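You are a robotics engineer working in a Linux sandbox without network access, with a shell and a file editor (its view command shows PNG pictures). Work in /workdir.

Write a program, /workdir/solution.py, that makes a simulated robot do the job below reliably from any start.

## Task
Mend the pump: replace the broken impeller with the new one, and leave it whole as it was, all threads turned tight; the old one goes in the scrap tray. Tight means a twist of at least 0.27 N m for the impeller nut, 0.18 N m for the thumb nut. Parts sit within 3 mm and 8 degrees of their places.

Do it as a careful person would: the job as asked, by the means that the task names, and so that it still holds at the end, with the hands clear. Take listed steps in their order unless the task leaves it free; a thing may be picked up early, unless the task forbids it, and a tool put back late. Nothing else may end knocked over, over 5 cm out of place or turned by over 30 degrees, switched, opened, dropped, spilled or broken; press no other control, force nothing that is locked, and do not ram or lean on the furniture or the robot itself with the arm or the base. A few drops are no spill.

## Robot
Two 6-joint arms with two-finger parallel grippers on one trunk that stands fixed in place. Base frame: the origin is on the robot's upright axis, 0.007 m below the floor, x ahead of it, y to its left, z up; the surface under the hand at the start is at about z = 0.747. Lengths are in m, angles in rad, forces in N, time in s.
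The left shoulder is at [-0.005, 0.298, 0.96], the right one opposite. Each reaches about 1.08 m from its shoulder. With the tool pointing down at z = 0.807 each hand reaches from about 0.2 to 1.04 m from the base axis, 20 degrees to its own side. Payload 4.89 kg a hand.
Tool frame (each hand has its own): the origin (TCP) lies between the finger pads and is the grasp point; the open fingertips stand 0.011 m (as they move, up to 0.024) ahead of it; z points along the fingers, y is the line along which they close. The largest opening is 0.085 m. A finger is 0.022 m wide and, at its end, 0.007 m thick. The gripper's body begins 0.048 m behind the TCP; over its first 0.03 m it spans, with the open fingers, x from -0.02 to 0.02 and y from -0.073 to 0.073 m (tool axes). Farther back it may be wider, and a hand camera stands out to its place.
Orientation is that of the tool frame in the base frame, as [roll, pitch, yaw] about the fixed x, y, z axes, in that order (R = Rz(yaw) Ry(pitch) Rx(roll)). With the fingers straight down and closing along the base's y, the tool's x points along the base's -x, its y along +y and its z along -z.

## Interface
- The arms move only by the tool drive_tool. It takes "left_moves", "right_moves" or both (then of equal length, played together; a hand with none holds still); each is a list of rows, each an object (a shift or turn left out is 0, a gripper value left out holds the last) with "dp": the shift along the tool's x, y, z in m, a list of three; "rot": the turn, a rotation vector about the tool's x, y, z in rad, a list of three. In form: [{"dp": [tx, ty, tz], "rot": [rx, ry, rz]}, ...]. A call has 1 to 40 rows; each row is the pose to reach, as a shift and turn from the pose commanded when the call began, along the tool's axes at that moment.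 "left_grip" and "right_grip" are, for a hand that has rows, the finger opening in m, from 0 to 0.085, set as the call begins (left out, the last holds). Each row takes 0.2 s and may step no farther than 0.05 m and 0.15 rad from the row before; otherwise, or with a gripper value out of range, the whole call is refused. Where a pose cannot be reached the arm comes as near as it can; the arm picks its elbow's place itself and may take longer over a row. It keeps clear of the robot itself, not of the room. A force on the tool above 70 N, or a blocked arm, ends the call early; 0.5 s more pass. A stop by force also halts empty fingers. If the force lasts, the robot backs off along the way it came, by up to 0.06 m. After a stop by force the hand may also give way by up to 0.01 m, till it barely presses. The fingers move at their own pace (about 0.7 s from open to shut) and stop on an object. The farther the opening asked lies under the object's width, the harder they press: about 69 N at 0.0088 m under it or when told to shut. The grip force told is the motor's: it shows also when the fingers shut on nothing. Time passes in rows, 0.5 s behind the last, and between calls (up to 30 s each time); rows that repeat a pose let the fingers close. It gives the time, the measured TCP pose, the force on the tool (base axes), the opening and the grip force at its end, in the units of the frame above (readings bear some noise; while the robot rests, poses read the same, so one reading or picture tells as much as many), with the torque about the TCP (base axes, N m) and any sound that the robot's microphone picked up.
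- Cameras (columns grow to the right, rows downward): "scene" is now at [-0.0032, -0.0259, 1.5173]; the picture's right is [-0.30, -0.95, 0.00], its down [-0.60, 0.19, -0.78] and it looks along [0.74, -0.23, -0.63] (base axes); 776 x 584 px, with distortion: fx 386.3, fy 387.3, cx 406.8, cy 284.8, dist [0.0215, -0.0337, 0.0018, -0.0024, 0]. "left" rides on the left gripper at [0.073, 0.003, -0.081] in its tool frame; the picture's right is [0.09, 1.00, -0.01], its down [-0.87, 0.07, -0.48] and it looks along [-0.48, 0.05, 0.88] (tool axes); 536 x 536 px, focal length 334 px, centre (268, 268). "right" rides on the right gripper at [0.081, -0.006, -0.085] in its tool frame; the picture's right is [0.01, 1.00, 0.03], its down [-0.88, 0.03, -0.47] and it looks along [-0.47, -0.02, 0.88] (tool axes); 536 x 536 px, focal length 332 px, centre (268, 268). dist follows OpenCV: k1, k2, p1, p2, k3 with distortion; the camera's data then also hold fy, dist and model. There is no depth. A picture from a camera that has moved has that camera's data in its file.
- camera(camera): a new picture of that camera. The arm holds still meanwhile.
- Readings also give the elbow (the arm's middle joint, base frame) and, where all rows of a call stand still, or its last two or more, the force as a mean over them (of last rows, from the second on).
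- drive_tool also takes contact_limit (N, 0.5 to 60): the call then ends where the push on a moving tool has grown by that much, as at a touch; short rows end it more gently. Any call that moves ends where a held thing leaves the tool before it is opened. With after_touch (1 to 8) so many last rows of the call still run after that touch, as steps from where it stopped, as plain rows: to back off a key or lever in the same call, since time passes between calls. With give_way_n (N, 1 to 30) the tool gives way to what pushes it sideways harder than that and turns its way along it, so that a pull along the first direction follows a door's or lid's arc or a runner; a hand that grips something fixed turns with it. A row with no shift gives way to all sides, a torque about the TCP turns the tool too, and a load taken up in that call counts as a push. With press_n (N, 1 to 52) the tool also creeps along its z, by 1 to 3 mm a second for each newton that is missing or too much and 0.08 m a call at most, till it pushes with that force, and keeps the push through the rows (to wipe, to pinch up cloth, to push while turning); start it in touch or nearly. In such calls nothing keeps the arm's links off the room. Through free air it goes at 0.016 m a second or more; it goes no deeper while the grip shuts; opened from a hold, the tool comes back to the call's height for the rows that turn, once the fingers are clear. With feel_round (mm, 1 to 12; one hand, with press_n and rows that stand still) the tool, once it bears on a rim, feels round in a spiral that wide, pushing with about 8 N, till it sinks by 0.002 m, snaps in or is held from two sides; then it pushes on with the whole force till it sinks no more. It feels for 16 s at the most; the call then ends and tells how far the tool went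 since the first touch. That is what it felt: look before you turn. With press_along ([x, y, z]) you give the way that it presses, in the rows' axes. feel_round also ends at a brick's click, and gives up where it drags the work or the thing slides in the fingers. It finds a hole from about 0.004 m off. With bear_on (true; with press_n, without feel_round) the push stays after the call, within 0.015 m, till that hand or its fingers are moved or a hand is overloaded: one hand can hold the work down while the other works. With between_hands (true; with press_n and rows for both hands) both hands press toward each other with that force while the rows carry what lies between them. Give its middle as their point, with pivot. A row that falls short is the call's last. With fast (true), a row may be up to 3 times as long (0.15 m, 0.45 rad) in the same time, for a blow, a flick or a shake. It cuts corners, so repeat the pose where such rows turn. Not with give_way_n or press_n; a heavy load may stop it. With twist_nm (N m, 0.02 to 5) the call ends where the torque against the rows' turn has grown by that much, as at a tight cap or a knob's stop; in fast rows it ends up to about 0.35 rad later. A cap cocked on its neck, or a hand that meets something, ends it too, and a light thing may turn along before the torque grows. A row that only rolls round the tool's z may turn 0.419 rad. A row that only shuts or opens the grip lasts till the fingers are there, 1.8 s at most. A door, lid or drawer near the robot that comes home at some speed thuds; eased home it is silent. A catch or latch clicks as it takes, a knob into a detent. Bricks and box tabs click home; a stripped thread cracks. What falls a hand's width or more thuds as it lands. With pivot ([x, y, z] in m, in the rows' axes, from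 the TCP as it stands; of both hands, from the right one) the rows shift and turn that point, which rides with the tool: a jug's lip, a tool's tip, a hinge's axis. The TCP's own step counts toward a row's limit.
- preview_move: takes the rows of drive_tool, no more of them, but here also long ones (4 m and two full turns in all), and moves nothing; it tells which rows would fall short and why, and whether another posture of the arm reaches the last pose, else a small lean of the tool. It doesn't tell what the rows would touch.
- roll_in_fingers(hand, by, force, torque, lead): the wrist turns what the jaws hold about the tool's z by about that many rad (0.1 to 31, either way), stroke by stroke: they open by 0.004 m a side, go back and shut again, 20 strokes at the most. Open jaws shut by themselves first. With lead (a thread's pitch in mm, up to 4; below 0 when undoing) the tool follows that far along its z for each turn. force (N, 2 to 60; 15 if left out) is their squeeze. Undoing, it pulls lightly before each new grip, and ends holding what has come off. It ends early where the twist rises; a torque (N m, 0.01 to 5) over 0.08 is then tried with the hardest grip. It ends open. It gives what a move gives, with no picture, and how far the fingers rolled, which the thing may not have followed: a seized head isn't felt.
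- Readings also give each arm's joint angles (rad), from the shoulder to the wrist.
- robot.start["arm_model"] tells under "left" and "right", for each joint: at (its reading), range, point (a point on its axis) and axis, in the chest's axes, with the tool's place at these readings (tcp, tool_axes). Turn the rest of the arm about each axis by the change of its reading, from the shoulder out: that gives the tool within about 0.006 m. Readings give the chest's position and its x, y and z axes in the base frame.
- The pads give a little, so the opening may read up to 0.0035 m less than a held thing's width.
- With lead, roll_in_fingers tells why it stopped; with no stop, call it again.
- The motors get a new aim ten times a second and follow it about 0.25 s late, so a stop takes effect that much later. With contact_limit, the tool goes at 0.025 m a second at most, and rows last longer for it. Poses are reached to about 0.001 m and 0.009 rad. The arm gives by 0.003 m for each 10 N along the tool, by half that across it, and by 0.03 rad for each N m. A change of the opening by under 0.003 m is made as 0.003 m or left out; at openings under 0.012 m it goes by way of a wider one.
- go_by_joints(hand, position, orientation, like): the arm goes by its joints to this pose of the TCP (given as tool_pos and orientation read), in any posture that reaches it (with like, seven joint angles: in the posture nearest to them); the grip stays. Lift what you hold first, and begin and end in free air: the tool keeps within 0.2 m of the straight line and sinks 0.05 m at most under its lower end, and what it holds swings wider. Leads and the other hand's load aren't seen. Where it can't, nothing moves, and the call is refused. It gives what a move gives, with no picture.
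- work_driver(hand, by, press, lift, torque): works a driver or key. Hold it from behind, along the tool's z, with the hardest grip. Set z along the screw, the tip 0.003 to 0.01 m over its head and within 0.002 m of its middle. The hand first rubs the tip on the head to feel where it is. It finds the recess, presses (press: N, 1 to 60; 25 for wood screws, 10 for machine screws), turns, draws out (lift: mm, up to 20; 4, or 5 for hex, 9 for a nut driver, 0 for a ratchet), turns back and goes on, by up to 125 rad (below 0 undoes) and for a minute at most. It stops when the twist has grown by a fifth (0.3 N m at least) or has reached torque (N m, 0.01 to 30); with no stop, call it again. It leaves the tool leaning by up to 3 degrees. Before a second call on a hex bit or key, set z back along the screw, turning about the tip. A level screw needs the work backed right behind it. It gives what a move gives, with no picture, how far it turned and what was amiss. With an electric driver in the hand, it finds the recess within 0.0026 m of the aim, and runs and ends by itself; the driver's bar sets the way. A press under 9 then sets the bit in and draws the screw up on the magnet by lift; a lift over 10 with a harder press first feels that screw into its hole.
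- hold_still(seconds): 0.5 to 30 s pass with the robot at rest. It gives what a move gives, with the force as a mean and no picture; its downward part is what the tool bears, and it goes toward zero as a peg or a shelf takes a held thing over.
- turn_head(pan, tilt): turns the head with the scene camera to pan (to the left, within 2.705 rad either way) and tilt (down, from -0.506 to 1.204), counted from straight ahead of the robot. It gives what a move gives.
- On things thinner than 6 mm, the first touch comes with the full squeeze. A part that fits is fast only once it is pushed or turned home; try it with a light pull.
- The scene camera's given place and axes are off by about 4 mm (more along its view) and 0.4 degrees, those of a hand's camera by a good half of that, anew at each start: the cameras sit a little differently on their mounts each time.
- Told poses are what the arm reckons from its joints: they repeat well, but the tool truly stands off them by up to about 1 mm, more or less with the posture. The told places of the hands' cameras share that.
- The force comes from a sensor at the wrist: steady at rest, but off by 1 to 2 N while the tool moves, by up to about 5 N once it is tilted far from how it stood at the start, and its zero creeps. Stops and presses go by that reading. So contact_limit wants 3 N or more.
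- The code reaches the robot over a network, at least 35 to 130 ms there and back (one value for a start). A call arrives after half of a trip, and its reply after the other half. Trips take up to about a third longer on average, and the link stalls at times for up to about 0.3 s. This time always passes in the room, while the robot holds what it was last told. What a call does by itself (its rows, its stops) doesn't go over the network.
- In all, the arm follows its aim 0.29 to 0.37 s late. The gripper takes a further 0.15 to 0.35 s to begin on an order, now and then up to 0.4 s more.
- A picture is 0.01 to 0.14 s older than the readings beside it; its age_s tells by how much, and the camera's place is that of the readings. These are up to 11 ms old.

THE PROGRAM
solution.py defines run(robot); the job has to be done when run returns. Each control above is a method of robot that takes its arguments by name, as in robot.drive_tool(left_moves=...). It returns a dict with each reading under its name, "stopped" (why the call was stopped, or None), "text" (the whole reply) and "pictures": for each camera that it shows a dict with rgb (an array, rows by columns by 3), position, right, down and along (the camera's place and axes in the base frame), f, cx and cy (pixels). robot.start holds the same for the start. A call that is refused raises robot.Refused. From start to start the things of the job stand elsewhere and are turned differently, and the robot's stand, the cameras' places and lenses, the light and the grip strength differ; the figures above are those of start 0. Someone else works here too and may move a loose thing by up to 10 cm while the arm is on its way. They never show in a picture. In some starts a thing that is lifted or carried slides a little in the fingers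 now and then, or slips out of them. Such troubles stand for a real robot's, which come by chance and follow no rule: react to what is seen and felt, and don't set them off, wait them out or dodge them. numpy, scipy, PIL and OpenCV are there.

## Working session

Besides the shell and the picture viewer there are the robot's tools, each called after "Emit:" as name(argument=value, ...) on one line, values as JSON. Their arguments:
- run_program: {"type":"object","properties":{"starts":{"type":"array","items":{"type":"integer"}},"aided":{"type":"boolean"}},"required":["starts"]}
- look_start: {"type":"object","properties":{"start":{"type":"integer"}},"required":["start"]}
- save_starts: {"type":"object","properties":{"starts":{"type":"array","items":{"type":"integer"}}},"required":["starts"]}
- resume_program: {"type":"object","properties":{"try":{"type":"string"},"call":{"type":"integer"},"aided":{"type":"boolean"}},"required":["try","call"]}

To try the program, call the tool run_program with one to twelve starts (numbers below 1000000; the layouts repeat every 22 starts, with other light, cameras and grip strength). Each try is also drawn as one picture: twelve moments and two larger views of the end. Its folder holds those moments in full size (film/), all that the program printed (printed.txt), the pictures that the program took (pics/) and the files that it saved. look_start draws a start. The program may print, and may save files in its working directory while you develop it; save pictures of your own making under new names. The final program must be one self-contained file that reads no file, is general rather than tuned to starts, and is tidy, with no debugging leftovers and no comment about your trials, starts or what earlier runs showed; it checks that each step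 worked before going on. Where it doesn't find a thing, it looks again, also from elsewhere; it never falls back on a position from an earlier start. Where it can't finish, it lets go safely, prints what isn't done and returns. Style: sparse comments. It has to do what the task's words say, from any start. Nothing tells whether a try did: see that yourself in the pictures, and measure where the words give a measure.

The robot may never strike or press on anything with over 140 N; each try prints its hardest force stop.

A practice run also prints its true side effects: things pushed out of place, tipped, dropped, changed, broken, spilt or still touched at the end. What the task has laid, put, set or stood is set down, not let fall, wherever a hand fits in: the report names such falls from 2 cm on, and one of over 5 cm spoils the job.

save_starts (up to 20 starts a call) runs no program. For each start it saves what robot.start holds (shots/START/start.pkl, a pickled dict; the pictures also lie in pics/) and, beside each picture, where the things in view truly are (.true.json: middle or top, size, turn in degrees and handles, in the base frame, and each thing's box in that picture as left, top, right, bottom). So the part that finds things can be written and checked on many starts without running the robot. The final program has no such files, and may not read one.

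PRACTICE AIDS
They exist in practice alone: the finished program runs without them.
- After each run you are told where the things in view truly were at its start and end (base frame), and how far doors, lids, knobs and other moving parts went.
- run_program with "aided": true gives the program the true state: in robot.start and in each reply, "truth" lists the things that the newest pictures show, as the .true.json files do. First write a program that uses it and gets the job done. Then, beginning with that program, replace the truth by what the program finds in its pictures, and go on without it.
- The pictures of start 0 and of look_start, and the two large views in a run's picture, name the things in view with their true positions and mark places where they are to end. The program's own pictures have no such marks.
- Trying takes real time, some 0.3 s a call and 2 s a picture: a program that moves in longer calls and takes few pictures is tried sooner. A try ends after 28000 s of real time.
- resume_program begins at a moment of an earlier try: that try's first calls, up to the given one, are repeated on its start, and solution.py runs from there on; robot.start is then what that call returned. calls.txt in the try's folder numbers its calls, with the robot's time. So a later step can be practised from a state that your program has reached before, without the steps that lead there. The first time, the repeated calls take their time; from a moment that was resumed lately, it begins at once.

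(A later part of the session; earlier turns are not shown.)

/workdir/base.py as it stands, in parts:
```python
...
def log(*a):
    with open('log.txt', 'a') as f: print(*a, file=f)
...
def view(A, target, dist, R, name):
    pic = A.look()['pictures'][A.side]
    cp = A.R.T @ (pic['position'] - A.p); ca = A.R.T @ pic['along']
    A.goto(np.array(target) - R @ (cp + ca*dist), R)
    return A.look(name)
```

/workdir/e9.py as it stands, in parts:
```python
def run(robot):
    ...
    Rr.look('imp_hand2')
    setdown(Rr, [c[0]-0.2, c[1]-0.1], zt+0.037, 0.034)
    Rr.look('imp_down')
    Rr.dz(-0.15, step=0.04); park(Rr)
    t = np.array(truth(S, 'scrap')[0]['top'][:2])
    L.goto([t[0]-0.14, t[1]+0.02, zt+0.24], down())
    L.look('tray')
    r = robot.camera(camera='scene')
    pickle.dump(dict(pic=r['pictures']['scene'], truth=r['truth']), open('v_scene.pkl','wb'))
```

View /workdir/tmp/a.png

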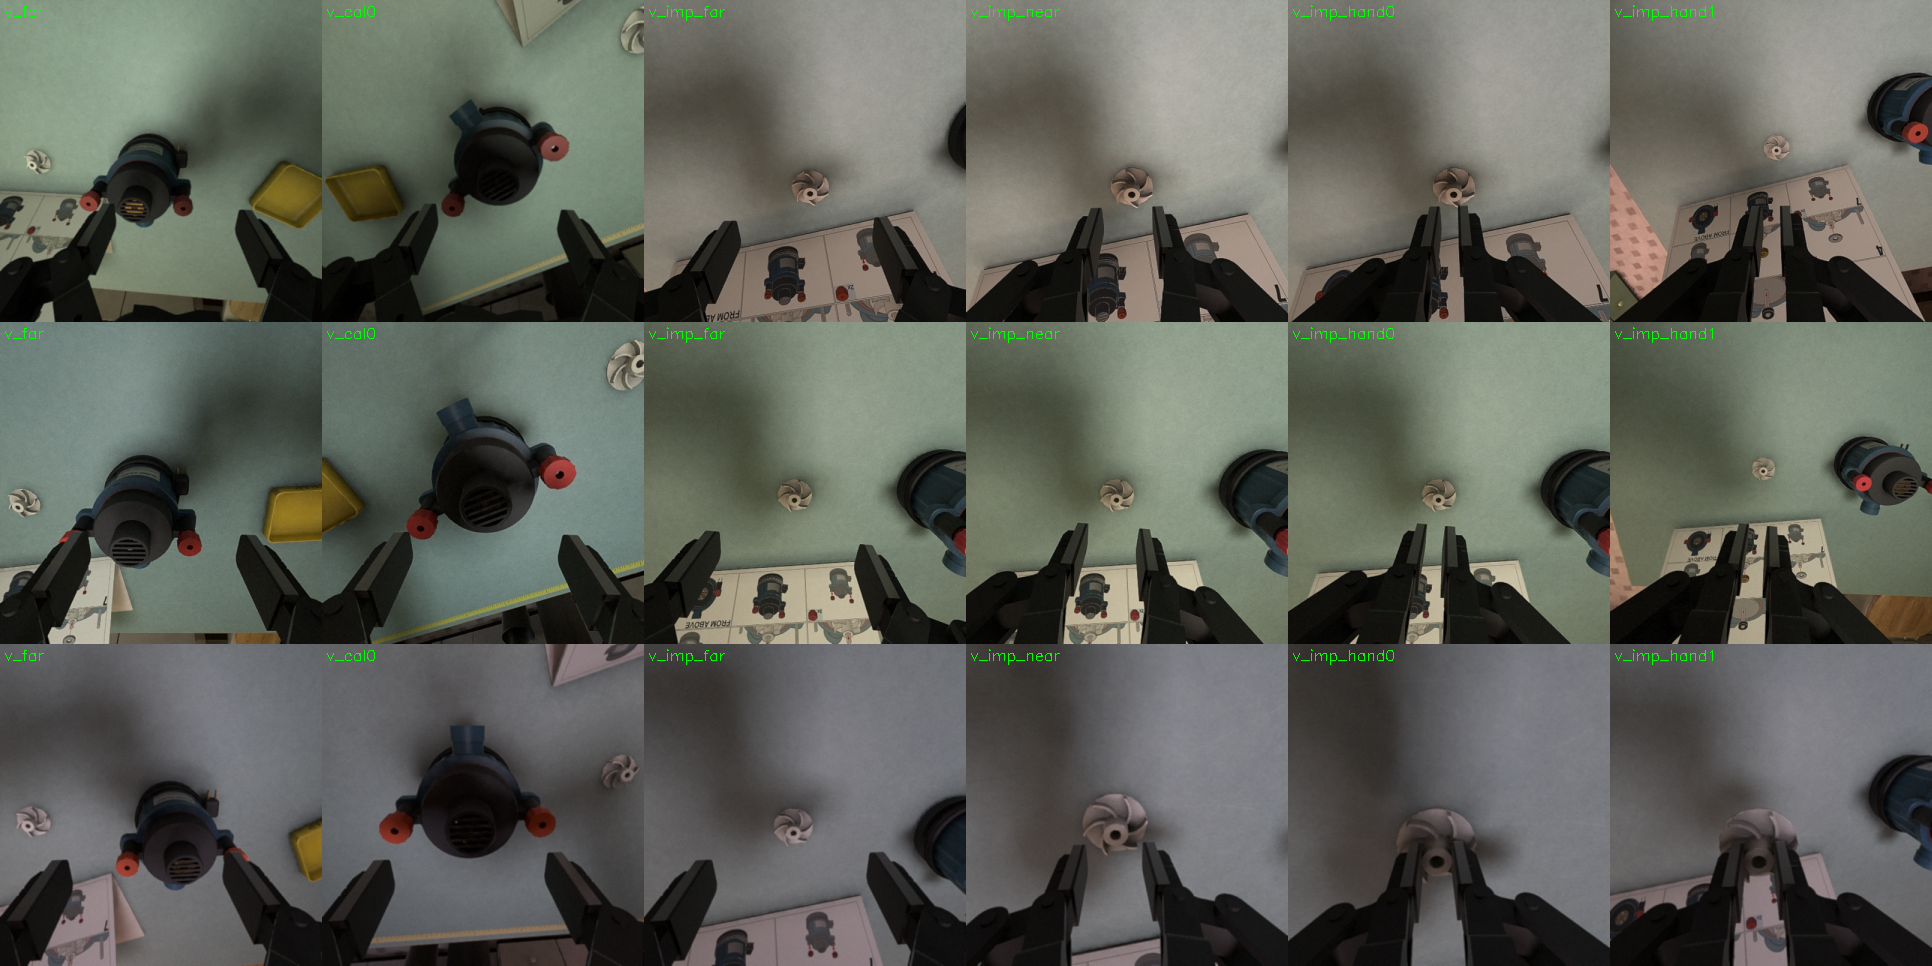

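```bash
cd /workdir; for s in 19 21; do sed -n 2,11p runs/013_start$s/log.txt | cut -c1-110 ; echo; done; for D in runs/013*; do echo $D $(python3 - <<EOF
import re
print([ (l[:22].split()[-2:], e) for l in open('$D/log.txt') for e in re.findall(r'e=\[([^\]]*)\]', l) if max(abs(int(v)) for v in e.split())>16][:3])
EOF
); done
```

```text
[goto] 5 t=6.9 l p=[0.7166,0.0765,0.9846] e=[-4 10  6] z=[ 0 -2] yaw=0.247 q6=0.546 F=[0.2,0.0,0.1] T=[-0.02,0
[goto] 8 t=9.1 l p=[0.7796,0.0432,0.9592] e=[6 2 2] z=[ 0 -2] yaw=0.247 q6=0.562 F=[-0.6,0.1,0.1] T=[-0.02,-0.
[turn] 10 t=11.2 l p=[0.7795,0.0442,0.9599] e=[ 5 12  9] z=[ 0 -1] yaw=2.746 q6=3.06 F=[0.4,0.2,0.2] T=[-0.04,
[turn] 12 t=12.3 l p=[0.7803,0.0456,0.96] e=[13 26 10] z=[ 0 -6] yaw=2.751 q6=3.061 F=[-0.1,0.1,0.5] T=[-0.02,
[turn] 14 t=13.3 l p=[0.7802,0.0454,0.9598] e=[12 24  8] z=[ 0 -6] yaw=2.749 q6=3.061 F=[-0.2,0.0,0.4] T=[-0.0
[turn] 16 t=14.4 l p=[0.7801,0.0465,0.9598] e=[11 35  8] z=[ 0 -6] yaw=2.749 q6=3.06 F=[-0.1,0.0,0.4] T=[0.0,-
[turn] 17 t=15.4 l p=[0.7811,0.0478,0.9596] e=[21 48  6] z=[ 0 -6] yaw=2.749 q6=3.06 F=[-0.2,-0.2,0.4] T=[0.02
[goto] 18 t=16.4 l p=[0.7789,0.0276,0.9601] e=[ 1770 -1083    11] z=[ -8 -14] yaw=2.732 q6=3.063 F=[-0.1,0.1,0
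[goto] 21 t=19.3 l p=[0.4882,-0.2374,1.0564] e=[  382 -7374    64] z=[ -3 -18] yaw=1.920 q6=2.737 F=[-0.4,1.0,
[goto] 24 t=23.0 r p=[0.7986,-0.1923,0.9688] e=[-4 -3 -2] z=[-2  1] yaw=0.001 q6=0.126 F=[0.3,-0.3,0.0] T=[0.0

[goto] 6 t=6.8 l p=[0.7855,0.0532,0.9651] e=[ 0 -4  1] z=[0 1] yaw=0.030 q6=0.332 F=[0.1,-0.1,0.2] T=[-0.01,0.
[goto] 8 t=8.1 l p=[0.8478,0.0214,0.9464] e=[-2 -6  4] z=[-2  0] yaw=0.039 q6=0.354 F=[-0.3,0.0,-0.1] T=[-0.01
[turn] 10 t=10.5 l p=[0.8489,0.023,0.9468] e=[ 9 10  8] z=[ 1 -4] yaw=2.751 q6=3.065 F=[-0.3,0.0,-0.2] T=[-0.0
[turn] 12 t=11.5 l p=[0.8489,0.0237,0.947] e=[ 9 17 10] z=[ 2 -3] yaw=2.748 q6=3.06 F=[-0.7,-0.4,-0.3] T=[0.05
[turn] 13 t=12.5 l p=[0.8489,0.0236,0.9469] e=[ 9 16  9] z=[ 2 -3] yaw=2.748 q6=3.06 F=[-0.6,-0.4,-0.4] T=[0.0
[turn] 15 t=13.6 l p=[0.8488,0.0249,0.9467] e=[ 8 29  7] z=[ 1 -4] yaw=2.748 q6=3.06 F=[-0.5,0.0,-0.1] T=[0.0,
[turn] 16 t=14.6 l p=[0.849,0.0254,0.9467] e=[10 34  7] z=[ -7 -12] yaw=2.748 q6=3.056 F=[-0.1,-0.3,0.0] T=[0.
[goto] 17 t=15.6 l p=[0.8366,0.0123,0.9467] e=[1671 -999    7] z=[ -5 -12] yaw=2.738 q6=3.065 F=[0.3,0.3,0.2] 
[goto] 20 t=18.7 l p=[0.4037,-0.0914,1.0541] e=[ -463 -5914    41] z=[  1 -17] yaw=1.295 q6=2.049 F=[-0.3,0.1,
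[goto] 23 t=22.5 r p=[0.8411,-0.1993,0.95] e=[ 1 -3  0] z=[-3 -2] yaw=0.002 q6=0.108 F=[-0.4,-0.2,-0.2] T=[0.0

runs/013_start0 []
runs/013_start13 []
runs/013_start15 [(['r', 'p=[0.'], ' -5 -10 21'), (['l', 'p=['], ' 2 24 0'), (['l', 'p=['], '-1 35 3')]
runs/013_start17 []
runs/013_start19 [(['l', 'p=['], '13 26 10'), (['l', 'p=['], '12 24 8'), (['l', 'p=['], '11 35 8')]
runs/013_start2 [(['l', 'p=['], ' 3 21 6'), (['l', 'p=['], ' 2 20 6'), (['l', 'p=['], ' 1 31 3')]
runs/013_start21 [(['l', 'p=['], ' 9 17 10'), (['l', 'p=['], ' 8 29 7'), (['l', 'p=['], '10 34 7')]
runs/013_start3 []
runs/013_start4 []
runs/013_start9 []
```

```bash
cd /workdir; mkdir -p src; cat > src/a_head.py <<'EOF'
"""Replace the impeller of a sump pump: strip it, swap the impeller, rebuild it and tighten it."""
from collections import namedtuple

import cv2
import numpy as np
from scipy.optimize import least_squares
from scipy.spatial.transform import Rotation

MM = 0.001
UP = np.array([0.0, 0.0, 1.0])


class Trouble(Exception):
    """A step cannot be finished."""


class Lost(Trouble):
    """The held part has left the fingers."""


def spin(yaw):
    c, s = np.cos(yaw), np.sin(yaw)
    return np.array([[c, -s, 0.0], [s, c, 0.0], [0.0, 0.0, 1.0]])


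def turned(rotvec):
    return Rotation.from_rotvec(rotvec).as_matrix()


def wrap(angle, period=2 * np.pi):
    return (angle + period / 2) % period - period / 2


def norm(v):
    return np.linalg.norm(v, axis=-1)


def unit(v):
    return v / np.maximum(norm(v), 1e-12)[..., None]


def at(xy, z):
    return np.array([xy[0], xy[1], z], float)


def heading(v):
    return float(np.arctan2(v[1], v[0]))


def grid(reach, step):
    line = np.arange(-round(reach / step), round(reach / step) + 1) * step
    x, y = np.meshgrid(line, line)
    return np.stack([x, y, 0 * x], -1)


EOF
cat > src/c_vision.py <<'EOF'
class View:
    """A picture with its camera; a hand's picture also knows where the fingers are."""

    def __init__(self, picture, fix=np.zeros(6), tool=None, gap=0.085):
        self.rgb = cv2.GaussianBlur(picture['rgb'].astype(np.float32), (0, 0), 0.7)
        self.told = camera_pose(picture)
        self.focal = np.array([picture['f'], picture.get('fy', picture['f'])])
        self.centre = np.array([picture['cx'], picture['cy']]) - 0.5
        self.dist = np.array(picture.get('dist', np.zeros(5)), float)
        self.tool, self.gap = tool, gap
        self.blockers = []
        self.correct(fix)
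        light = cv2.GaussianBlur(self.rgb.mean(2), (0, 0), 2)[..., None] + 20
        self.slope = [cv2.Sobel(self.rgb, cv2.CV_32F, *d) / (8 * light) for d in ((1, 0), (0, 1))]
        self.log = np.log(self.rgb + 6)
        self.log -= self.table_tone()

    def correct(self, fix):
        self.pos = self.told.pos + self.told.rot @ fix[:3]
        self.rot = self.told.rot @ turned(fix[3:])

    def table_tone(self):
        h, w = self.rgb.shape[:2]
        part = np.s_[:int(0.6 * h)] if self.tool else np.s_[int(0.45 * h):int(0.65 * h), w // 3:2 * w // 3]
        rough = cv2.blur(norm(self.slope[0]) + norm(self.slope[1]), (9, 9))[part]
        tones = self.log[part][rough <= np.median(rough)]
        return np.median(tones[tones.sum(1) >= np.percentile(tones.sum(1), 30)], axis=0)

    def project(self, points):
        q = (points - self.pos) @ self.rot
        xy = q[..., :2] / np.maximum(q[..., 2:], 1e-3)
        if self.dist.any():
            k1, k2, p1, p2, k3 = self.dist
            x, y = xy[..., 0], xy[..., 1]
            r2 = np.minimum(x * x + y * y, 2.0)
            k = 1 + r2 * (k1 + r2 * (k2 + r2 * k3))
            xy = np.stack([x * k + 2 * p1 * x * y + p2 * (r2 + 2 * x * x),
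                           y * k + 2 * p2 * x * y + p1 * (r2 + 2 * y * y)], -1)
        return xy * self.focal + self.centre

    def on_plane(self, pixels, z):
        xy = (np.reshape(pixels, (-1, 1, 2)) - self.centre) / self.focal
        xy = cv2.undistortPoints(xy, np.eye(3), self.dist)[:, 0]
        rays = np.c_[xy, np.ones(len(xy))] @ self.rot.T
        return self.pos + rays * (z - self.pos[2]) / np.minimum(rays[:, 2:], -1e-3)

    def sample(self, image, pixels):
        flat = pixels.reshape(-1, 2).astype(np.float32)
        rows = np.resize(flat, (len(flat) // 1024 + 1, 1024, 2))
        values = cv2.remap(image, rows, None, cv2.INTER_LINEAR, borderMode=cv2.BORDER_CONSTANT)
        return values.reshape(len(rows) * 1024, -1)[:len(flat)].reshape(pixels.shape[:-1] + image.shape[2:])

    def shows(self, points, bodies=()):
        pixels = self.project(points)
        seen = ((pixels > 4) & (pixels < np.array(self.rgb.shape[1::-1]) - 5)).all(-1)
        for shape, pose in list(bodies) + self.blockers:
            seen &= ~shape.hides(pose.local(points), pose.local(self.pos))
        if self.tool:
            eye, local = self.tool.local(self.pos), self.tool.local(points)
            for low, high in finger_boxes(self.gap):
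                a, b = (low - local) / (eye - local + 1e-12), (high - local) / (eye - local + 1e-12)
                seen &= np.maximum(np.minimum(a, b).max(-1), 0) > np.minimum(np.maximum(a, b).min(-1), 1)
        return seen

    def edges(self, shape, pose):
        """The visible edge points of a shape, in its own frame, with their normals in the picture."""
        points, tangents = shape.outline(pose.local(self.pos))
        seen = self.shows(pose.world(points), [(shape, pose)])
        points, tangents = points[seen], tangents[seen]
        along = self.project(pose.world(points + 1e-4 * tangents)) - self.project(pose.world(points))
        return points, unit(along[:, ::-1] * [1, -1])

    def edge_score(self, pixels, normals):
        gx, gy = (self.sample(g, pixels) for g in self.slope)
        across = norm(gx * normals[..., :1] + gy * normals[..., 1:])
        along = norm(gx * normals[..., 1:] - gy * normals[..., :1])
        return np.maximum(across - along, 0) / (across + 0.06)

    def nearest_edges(self, pixels, normals, reach):
        """How far along each normal the picture's edge lies, and how clear it is."""
        steps = np.arange(-reach - 1, reach + 1.01, 0.5)
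        line = pixels[:, None] + steps[:, None] * normals[:, None]
        side = (normals[:, ::-1] * [1, -1])[:, None]
        colours = sum(self.sample(self.rgb, line + k * side) for k in (-1, 0, 1)) / 3
        slope = norm(colours[:, 2:] - colours[:, :-2]) / (colours.mean((1, 2))[:, None] + 20)
        before, mid, after = slope[:, :-2], slope[:, 1:-1], slope[:, 2:]
        steps = steps[2:-2]
        merit = ((mid >= before) & (mid > after)) * mid / (mid + 0.1)
        best = np.arange(len(mid)), (merit * np.exp(-(steps / reach) ** 2)).argmax(1)
        offset = steps[best[1]] + 0.25 * ((after - before) / np.maximum(2 * mid - before - after, 1e-6))[best]
        return np.clip(offset, -reach, reach), np.clip((merit[best] - 0.17) / 0.25, 0, 1)

    def tint(self, points):
        """Brightness, redness and yellowness at these places, against the table's colour."""
        return tint_of(self.sample(self.log, self.project(points)))


def camera_pose(picture):
    u, _, vt = np.linalg.svd(np.array([picture['right'], picture['down'], picture['along']], float).T)
    return Pose(np.array(picture['position'], float), u @ vt)


def tint_of(log):
    return np.stack([log.mean(-1), log[..., 0] - log[..., 1], log[..., 1] - log[..., 2]], -1)


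def tip_length(gap):
    return float(np.interp(gap, [0, 0.01, 0.02, 0.026, 0.04, 0.06, 0.085],
                           [0.024, 0.0244, 0.0243, 0.0239, 0.0226, 0.0191, 0.0113]))


def finger_boxes(gap):
    tip, half = tip_length(gap), gap / 2
    boxes = [([-0.04, -0.075, -0.07], [0.025, 0.075, -0.044])]
    for wide, inner, outer, end in ((0.0125, -0.001, 0.009, 0.001), (0.0125, 0.0, 0.016, -0.008),
                                    (0.021, -0.002, 0.04, -0.034)):
        boxes.append(([-wide, half + inner, -0.05], [wide, half + outer, tip + end]))
        boxes.append(([-wide, -half - outer, -0.05], [wide, -half - inner, tip + end]))
    return np.array(boxes)


def match(view, shape, pose, reach):
    points, normals = view.edges(shape, pose)
    if len(points) < 12:
        return np.zeros((0, 3)), np.zeros((0, 2)), np.zeros((0, 2)), np.zeros(0)
    pixels = view.project(pose.world(points))
    offset, weight = view.nearest_edges(pixels, normals, reach)
    return points, normals, pixels + offset[:, None] * normals, weight


def misfit(view, pose, matched):
    points, normals, found, _ = matched
    return ((view.project(pose.world(points)) - found) * normals).sum(1)


def quality(view, shape, pose):
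    """The share of a shape's visible outline that the picture bears out."""
    matched = match(view, shape, pose, 3)
    return float((matched[3] * (np.abs(misfit(view, pose, matched)) < 1.2)).sum() / max(len(matched[3]), 25))


def refine(view, shape, pose, free, reaches=(4, 3, 2.5, 2)):
    """Fit a pose to the picture's edges; each row of free is a shift and turn that may change."""
    for reach in reaches:
        matched = match(view, shape, pose, reach)
        if matched[3].sum() < 8:
            break
        pose = pose.moved(least_squares(
            lambda x: np.r_[matched[3] * misfit(view, pose.moved(x @ free), matched), 0.1 * x],
            np.zeros(len(free)), loss='cauchy', f_scale=0.2 * reach, max_nfev=12).x @ free)
    return pose


def search(view, shape, pose, reach, yaws=(0.0,)):
    """The level shift and turn of a pose that puts most of the outline on edges."""
    shifts = grid(reach, norm(pose.pos + UP * shape.top - view.pos) / view.focal[0] * 1.5).reshape(-1, 3)
    best = (-1.0, pose)
    for yaw in yaws:
        trial = pose.moved([0, 0, 0, 0, 0, yaw])
        points, normals = view.edges(shape, trial)
        if len(points) >= 12:
            some = np.s_[::1 + len(points) // 250]
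            score = view.edge_score(view.project(trial.world(points[some]) + shifts[:, None]), normals[some]).mean(1)
            if score.max() > best[0]:
                best = (score.max(), trial.moved([*shifts[score.argmax()], 0, 0, 0]))
    return best[1]


def track(view, shape, pose, reach=5 * MM, yaws=None):
    """Find an upright shape near a pose; with yaws, its turn too."""
    pose = search(view, shape, pose, reach, (0.0,) if yaws is None else yaws)
    pose = refine(view, shape, pose, FREEDOMS[[0, 1] if yaws is None else [0, 1, 5]])
    return pose, quality(view, shape, pose)


EOF
cat > src/b_shapes.py <<'EOF'
class Pose(namedtuple('Pose', 'pos rot scale', defaults=(np.eye(3), 1.0))):
    def world(self, points):
        return self.pos + self.scale * np.asarray(points) @ self.rot.T

    def local(self, points):
        return (points - self.pos) @ self.rot / self.scale

    def moved(self, by):
        return Pose(self.pos + by[:3], turned(by[3:]) @ self.rot, self.scale)

    @property
    def yaw(self):
        return heading(self.rot[:, 0])


FREEDOMS = np.diag([MM, MM, MM, 0.02, 0.02, 0.02])


class Shape:
    """Upright cylinders (y, radius, foot, top) and further circular edges (y, radius, height), in mm."""

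    def __init__(self, cylinders, circles=()):
        self.cylinders = np.array(cylinders, float).reshape(-1, 4) * MM
        self.circles = np.array(circles, float).reshape(-1, 3) * MM
        self.top = self.cylinders[:, 3].max()
        self.radius = (np.abs(self.cylinders[:, 0]) + self.cylinders[:, 1]).max()

    def plus(self, other, seat):
        _, y, z = seat
        return Shape(np.r_[self.cylinders, other.cylinders + [y, 0, z, z]] / MM,
                     np.r_[self.circles, other.circles + [y, 0, z]] / MM)

    def outline(self, eye):
        points, tangents = [], []
        for y, r, z in np.r_[self.circles, self.cylinders[:, [0, 1, 2]], self.cylinders[:, [0, 1, 3]]]:
            radial = ring(int(np.clip(r / MM * 4, 20, 90)))
            points.append([0, y, z] + r * radial)
            tangents.append(np.cross(UP, radial))
        for y, r, foot, top in self.cylinders:
            away = np.array([eye[0], eye[1] - y, 0.0])
            heights = np.arange(foot + 1.5 * MM, top - MM, 1.5 * MM)[:, None]
            if norm(away) > 1.2 * r:
                for side in (-1, 1):
                    points.append([0, y, 0] + r * spin(side * np.arccos(r / norm(away))) @ unit(away) + heights * UP)
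                    tangents.append(0 * heights + UP)
        return np.vstack(points), np.vstack(tangents)

    def hides(self, points, eye):
        ray = eye - points + 1e-12
        a = (ray[..., :2] ** 2).sum(-1)
        hidden = np.zeros(points.shape[:-1], bool)
        for y, r, foot, top in self.cylinders:
            off = points[..., :2] - [0, y]
            b = (off * ray[..., :2]).sum(-1) / a
            root = np.sqrt(np.maximum(b * b - ((off ** 2).sum(-1) - (r - 0.05 * MM) ** 2) / a, 0))
            low, high = (foot - points[..., 2]) / ray[..., 2], (top - points[..., 2]) / ray[..., 2]
            enter = np.maximum(np.maximum(-b - root, np.minimum(low, high)), 0)
            hidden |= np.minimum(np.minimum(root - b, np.maximum(low, high)), 1) > enter + 1e-4
        return hidden


def ring(count):
    angles = np.arange(count) * 2 * np.pi / count
    return np.stack([np.cos(angles), np.sin(angles), 0 * angles], -1)


EOF
cat > dv.py <<'EOF'
import pickle, glob, json, os, sys
for f in sorted(glob.glob('/workdir/src/[a-d]*.py')): exec(compile(open(f).read(), f, 'exec'))
def load(path, gap=0.085, fix=np.zeros(6)):
    d = pickle.load(open(path, 'rb'))
    v = View(d['pic'], fix, Pose(d['p'], d['R']) if 'p' in d else None, d.get('gap', gap)); v.truth = d.get('truth'); v.raw = d['pic']['rgb']
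    return v
def loadpng(path, gap=0.085, fix=np.zeros(6), start=1):
    pic = json.load(open(path[:-4]+'.json')); pic['rgb'] = cv2.imread(path)[..., ::-1].copy()
    side = path[:-4].split('_')[-1]
    S = pickle.load(open(f'/workdir/shots/{start}/start.pkl', 'rb'))
    c0 = camera_pose(S['pictures'][side]); R0 = Rotation.from_euler('xyz', S[side+'_orientation']).as_matrix()
    c = camera_pose(pic)
    v = View(pic, fix, Pose(c.world(c0.local(np.array(S[side+'_tool_pos']))), c.rot @ c0.rot.T @ R0), gap); v.raw = pic['rgb']
    return v
def draw(v, items, sc=2, half=None, gain=1.5, text=''):
    im = np.clip(255*(v.raw[..., ::-1]/255.)**(1/gain), 0, 255).astype(np.uint8)
    im = cv2.resize(im, None, fx=sc, fy=sc, interpolation=cv2.INTER_CUBIC)
    allp = []
    for shape, pose in items:
        p, n = v.edges(shape, pose)
        px = (v.project(pose.world(p))+0.5)*sc-0.5; allp.append(px)
        for u in px: cv2.circle(im, tuple(np.round(u*16).astype(int)), 12, (0,255,0), -1, cv2.LINE_AA, 4)
    if half:
        a = np.vstack(allp); c = ((a.min(0)+a.max(0))/2).astype(int) if len(a) else np.array(im.shape[1::-1])//2
        im = cv2.copyMakeBorder(im, half, half, half, half, 0)[c[1]:c[1]+2*half, c[0]:c[0]+2*half].copy()
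    cv2.putText(im, text, (3, 14), 0, 0.45, (0,255,255), 1)
    return im
def sheet(ims, cols, out='/workdir/tmp/a.png'):
    ims = list(ims)
    while len(ims) % cols: ims.append(ims[0]*0)
    cv2.imwrite(out, np.vstack([np.hstack(ims[i:i+cols]) for i in range(0, len(ims), cols)]))
EOF
cat > geo.py <<'EOF'
from dv import *
G = dict(stud=62.2, fl_r=54, fl_z0=104, fl_z=111.5, ear_r=12.5, gk_r=46.5, gk_z=112, pl_r=38, pl_z=116, seal_r=11, seal_z=122, sh_r=4.1, sh_z=158.5, st_r=3.1, st_z=148,
  cv_r=46, cv_h=27, nk_r=20.7, nk_z0=33, cv_top=53.4, nk_in=17, bo_r=10, bo_h=26.5, bo_in=4.5,
  th_r=12.8, th_z0=6, th_h=18, th_c=9.5, th_in=3.1, br_r=12.4, br_h=12, br_in=4.2, wa_r=12.7, wa_h=3.1, wa_in=4.9,
  im_r=26.7, im_d=2, hub_r=9.9, hub_h=22, hub_in=4.7)
if os.path.exists('G.json'): G.update(json.load(open('G.json')))
def shapes(G):
    g = type('g', (), G); S = {}
    S['body'] = Shape([(0,g.fl_r,g.fl_z0,g.fl_z),(0,g.pl_r,g.gk_z,g.pl_z),(0,g.seal_r,g.pl_z,g.seal_z),(0,g.sh_r,g.seal_z,g.sh_z)]+[c for y in (-g.stud,g.stud) for c in ((y,g.ear_r,g.fl_z0,g.fl_z),(y,g.st_r,g.fl_z,g.st_z))], [(0,g.gk_r,g.gk_z)])
    S['cover'] = Shape([(0,g.cv_r,0,g.cv_h),(0,g.nk_r,g.nk_z0,g.cv_top)]+[(y,g.bo_r,0,g.bo_h) for y in (-g.stud,g.stud)], [(0,g.nk_in,g.cv_top)]+[(y,g.bo_in,g.bo_h) for y in (-g.stud,g.stud)])
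    S['thumb'] = Shape([(0,g.th_r,g.th_z0,g.th_h),(0,g.th_c,0,g.th_z0)],[(0,g.th_in,g.th_h)])
    S['brass'] = Shape([(0,g.br_r,0,g.br_h)],[(0,g.br_in,g.br_h)])
    S['washer'] = Shape([(0,g.wa_r,0,g.wa_h)],[(0,g.wa_in,g.wa_h)])
    S['imp'] = Shape([(0,g.hub_r,g.im_d,g.hub_h),(0,g.im_r,0,g.im_d)],[(0,g.hub_in,g.hub_h)])
    S['P1'] = S['body'].plus(S['imp'], np.array([0,0,g.seal_z])*MM)
    S['P2'] = S['P1'].plus(S['washer'], np.array([0,0,g.seal_z+g.hub_h])*MM)
    S['P3'] = S['P2'].plus(S['brass'], np.array([0,0,g.seal_z+g.hub_h+g.wa_h])*MM)
    S['P4'] = S['body'].plus(S['cover'], np.array([0,0,g.gk_z])*MM)
    S['P5'] = S['P4'].plus(S['thumb'], np.array([0,g.stud,g.gk_z+g.bo_h+0.67])*MM)
    S['P6'] = S['P5'].plus(S['thumb'], np.array([0,-g.stud,g.gk_z+g.bo_h])*MM)
    return S
pump = Pose(np.array([0.8204,-0.0771,0.734]), spin(np.radians(-15.3)))
r7, r8, r3 = 'runs/007_start1/v_', 'runs/008_start1/v_', 'runs/003_start1/pics/'
obs = [(loadpng(r3+n+'_right.png'), 'P6', 0) for n in ('026','028','032','035')] + [(loadpng('runs/004_start1/pics/050_right.png', .04), 'P6', 0)]
obs += [(load(r7+n+'.pkl', g), s, k) for n, s, g, k in [('cover','P4',.06,0),('in0','P3',.085,0),('in1','P3',.085,0),('in2','P3',.085,0),('cover_table','cover',.06,1),('nut_table','thumb',.036,2),('cover_table','thumb',.06,6)]]
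obs += [(load(r8+n+'.pkl', g), s, k) for n, s, g, k in [('washer','P2',.036,0),('old','P1',.03,0),('in0','body',.085,0),('in2','body',.085,0),('brass_table','brass',.036,3),('washer_table','washer',.036,4)]]
obs += [(loadpng(r3+n+'_right.png'), 'imp', 5) for n in ('015','017','020')]
poses = [pump, Pose(np.array([.62,-.0902,.734]), pump.rot)] + [Pose(at(p, .734)) for p in [(.621,-.3),(.541,-.3),(.541,-.2195),(.751,-.353),(.62,-.22)]]
fix = np.zeros(6)
if os.path.exists('geo.pkl'): fix, P = pickle.load(open('geo.pkl','rb')); poses = [Pose(*p) for p in P]
def fit(keys, reaches):
    global fix, poses
    for reach in reaches:
        S = shapes(G)
        for v,_,_ in obs: v.correct(fix)
        M = [match(v, S[s], poses[k], reach) for v, s, k in obs]
        J = []
        for (v, s, k), m in zip(obs, M):
            eye = poses[k].local(v.pos); base = S[s].outline(eye)[0]
            d = []
            for key in keys:
                for eps in (0.003, -0.003):
                    o = shapes({**G, key: G[key]+eps})[s].outline(eye)[0]
                    if len(o) == len(base): break
                idx = norm(m[0][:,None]-base).argmin(1) if key == keys[0] else idx
                d.append(((o-base)/eps)[idx] if len(o) == len(base) else 0*m[0])
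            J.append(np.array(d).reshape(len(keys), len(m[0]), 3))
        def unpack(x):
            return fix+x[:6]*[MM,MM,MM,.002,.002,.002], [p.moved(x[6+3*i:9+3*i] @ FREEDOMS[[0,1,5]]) for i,p in enumerate(poses)], x[6+3*len(poses):]
        def res(x):
            f, P, dg = unpack(x); out = [f/[MM,MM,MM,.002,.002,.002], 0.3*x]
            for (v,s,k), m, j in zip(obs, M, J):
                v.correct(f); out.append(m[3]*misfit(v, P[k], (m[0]+np.tensordot(dg, j, 1),)+m[1:]))
            return np.concatenate(out)
        r = least_squares(res, np.zeros(6+3*len(poses)+len(keys)), loss='cauchy', f_scale=.2*reach, max_nfev=10)
        fix, poses, dg = unpack(r.x)
        for key, d in zip(keys, dg): G[key] += d
    S = shapes(G)
    for v,_,_ in obs: v.correct(fix)
    print(np.round(fix*1000,2), poses[0].pos, np.degrees(poses[0].yaw), [round(quality(v,S[s],poses[k]),2) for v,s,k in obs])
def save():
    json.dump(G, open('G.json','w')); pickle.dump((fix, [tuple(p) for p in poses]), open('geo.pkl','wb'))
def pics(ids, half=300, sc=2):
    S = shapes(G); sheet([draw(obs[i][0], [(S[obs[i][1]], poses[obs[i][2]])], sc, half) for i in ids], 3)
if __name__ == '__main__':
    fit([], (8,6,4,3,3)); save(); pics([0,3,15,14,9,5])
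EOF
time python3 geo.py
```

```text
[-1.54 -3.57  1.78 -4.91  2.09 -4.72] [ 0.8200048  -0.07715087  0.734     ] -15.341420086690679 [0.64, 0.65, 0.65, 0.68, 0.68, 0.62, 0.63, 0.65, 0.64, 0.61, 0.74, 0.77, 0.61, 0.6, 0.66, 0.6, 0.81, 0.98, 0.7, 0.65, 0.7]
real	0m6.611s
user	0m8.875s
sys	0m0.621s
```

View /workdir/tmp/a.png

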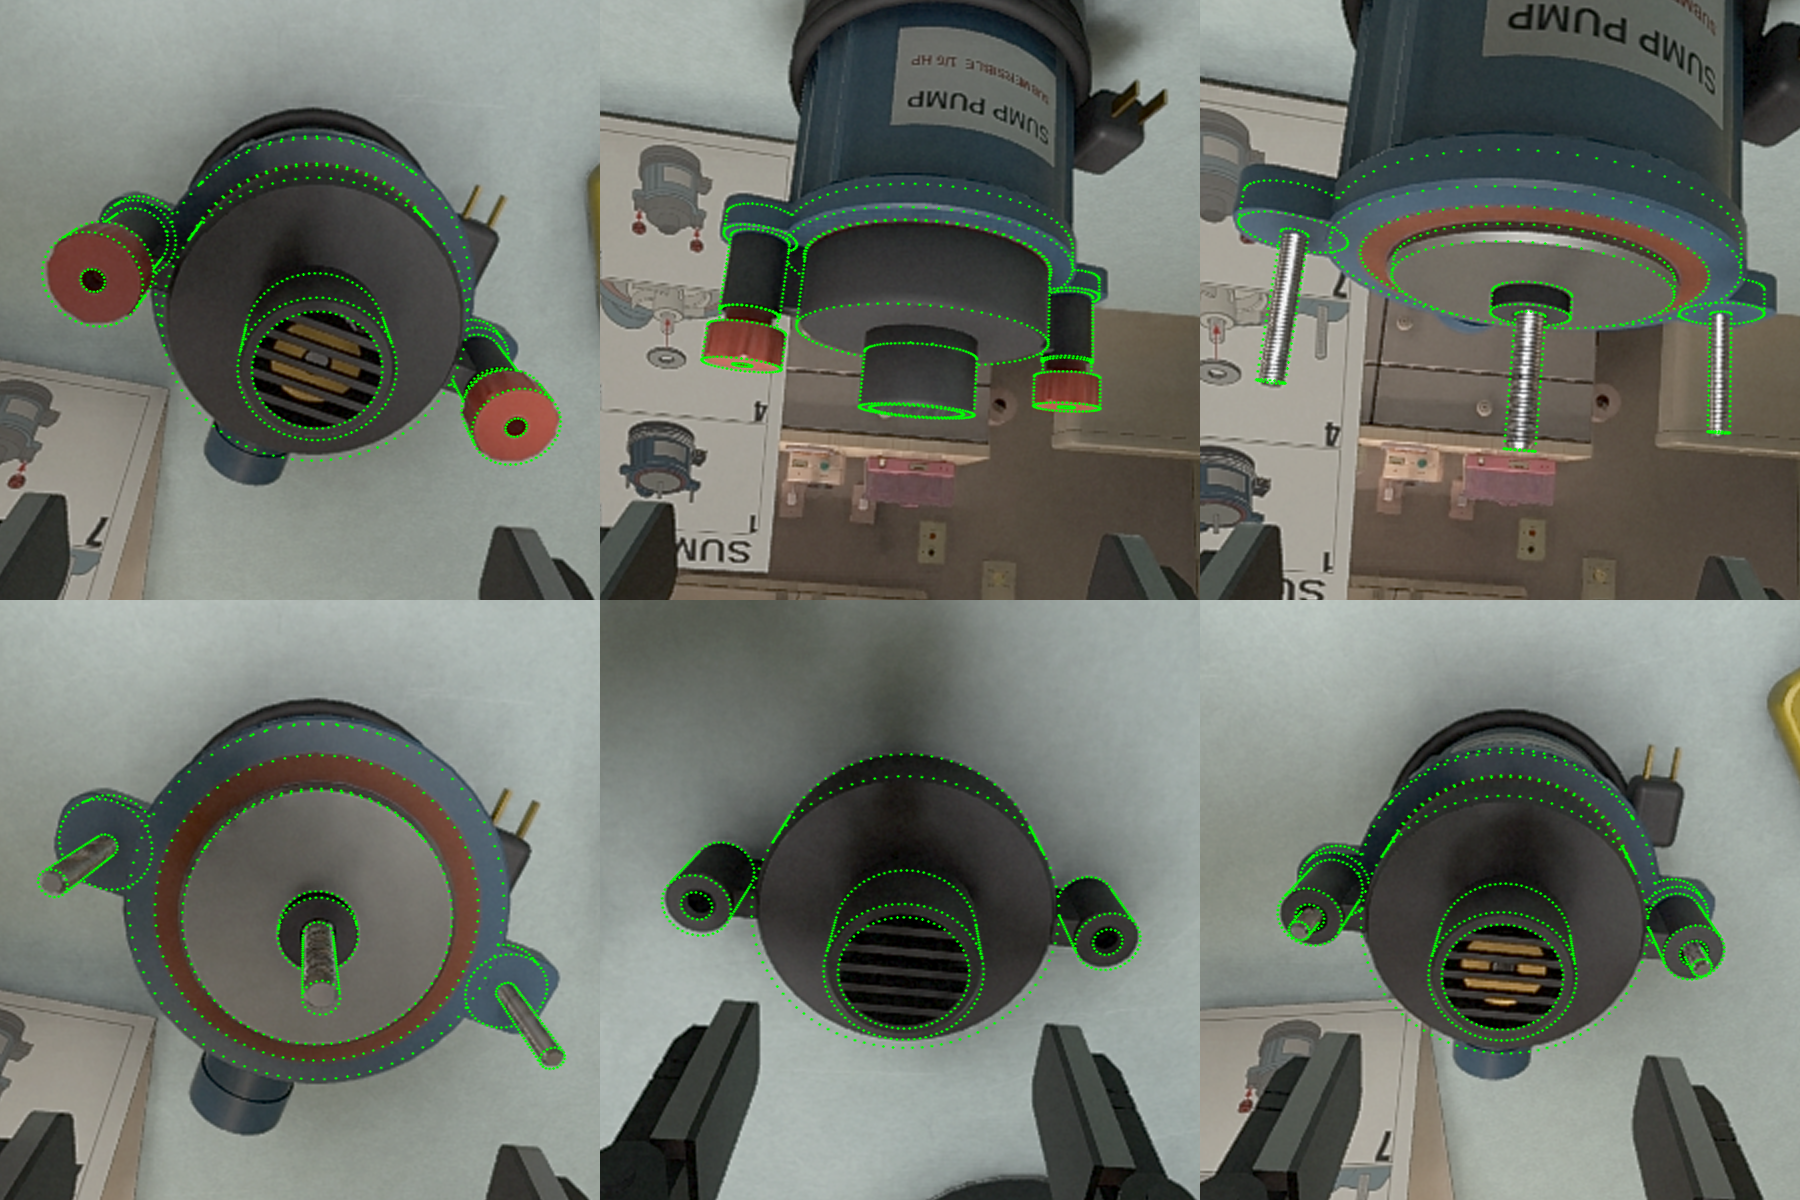

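```bash
cd /workdir; sed -i 's/for c in ((y,g.ear_r,g.fl_z0,g.fl_z),(y,g.st_r,g.fl_z,g.st_z))\]/for c in ((y,g.st_r,111.3,g.st_z),)]/' geo.py; time python3 -c "
from geo import *
import geo
G.update(fl_z0=98.5, fl_z=109.5, cv_h=23.5, bo_r=9.5, bo_in=3.7)
keys=[k for k in G if k not in ('ear_r','hub_h','br_h','wa_h','gk_z','th_h','cv_top')]
fit(keys,(4,3,2.5,2,2)); save(); print({k:round(float(v),2) for k,v in G.items()}); pics([4,15,14,9,5,12],280,2)
print([np.round(p.pos,4) for p in geo.poses])
"
```

```text
[-0.37 -1.89 -0.41  5.01 -1.09 -0.81] [ 0.81996813 -0.07661512  0.734     ] -15.512605429115057 [0.79, 0.84, 0.78, 0.8, 0.75, 0.77, 0.93, 0.89, 0.84, 0.76, 0.88, 0.94, 0.88, 0.88, 0.89, 0.8, 0.83, 0.98, 0.91, 0.98, 0.87]
{'stud': 62.72, 'fl_r': 56.51, 'fl_z0': 101.86, 'fl_z': 111.01, 'ear_r': 12.5, 'gk_r': 47.35, 'gk_z': 112.0, 'pl_r': 38.38, 'pl_z': 116.22, 'seal_r': 10.93, 'seal_z': 122.34, 'sh_r': 3.81, 'sh_z': 159.04, 'st_r': 2.84, 'st_z': 148.26, 'cv_r': 46.33, 'cv_h': 23.56, 'nk_r': 20.98, 'nk_z0': 31.19, 'cv_top': 53.4, 'nk_in': 17.06, 'bo_r': 9.88, 'bo_h': 26.29, 'bo_in': 5.06, 'th_r': 12.22, 'th_z0': 5.47, 'th_h': 18.0, 'th_c': 8.14, 'th_in': 3.18, 'br_r': 12.25, 'br_h': 12.0, 'br_in': 4.23, 'wa_r': 12.68, 'wa_h': 3.1, 'wa_in': 4.92, 'im_r': 28.26, 'im_d': 2.33, 'hub_r': 9.89, 'hub_h': 22.0, 'hub_in': 4.39}
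[array([ 0.82  , -0.0766,  0.734 ]), array([ 0.6197, -0.0896,  0.734 ]), array([ 0.6207, -0.2994,  0.734 ]), array([ 0.5406, -0.3001,  0.734 ]), array([ 0.5404, -0.2185,  0.734 ]), array([ 0.7503, -0.3527,  0.734 ]), array([ 0.6199, -0.22  ,  0.734 ])]
real	0m21.138s
user	0m26.939s
sys	0m0.917s
```

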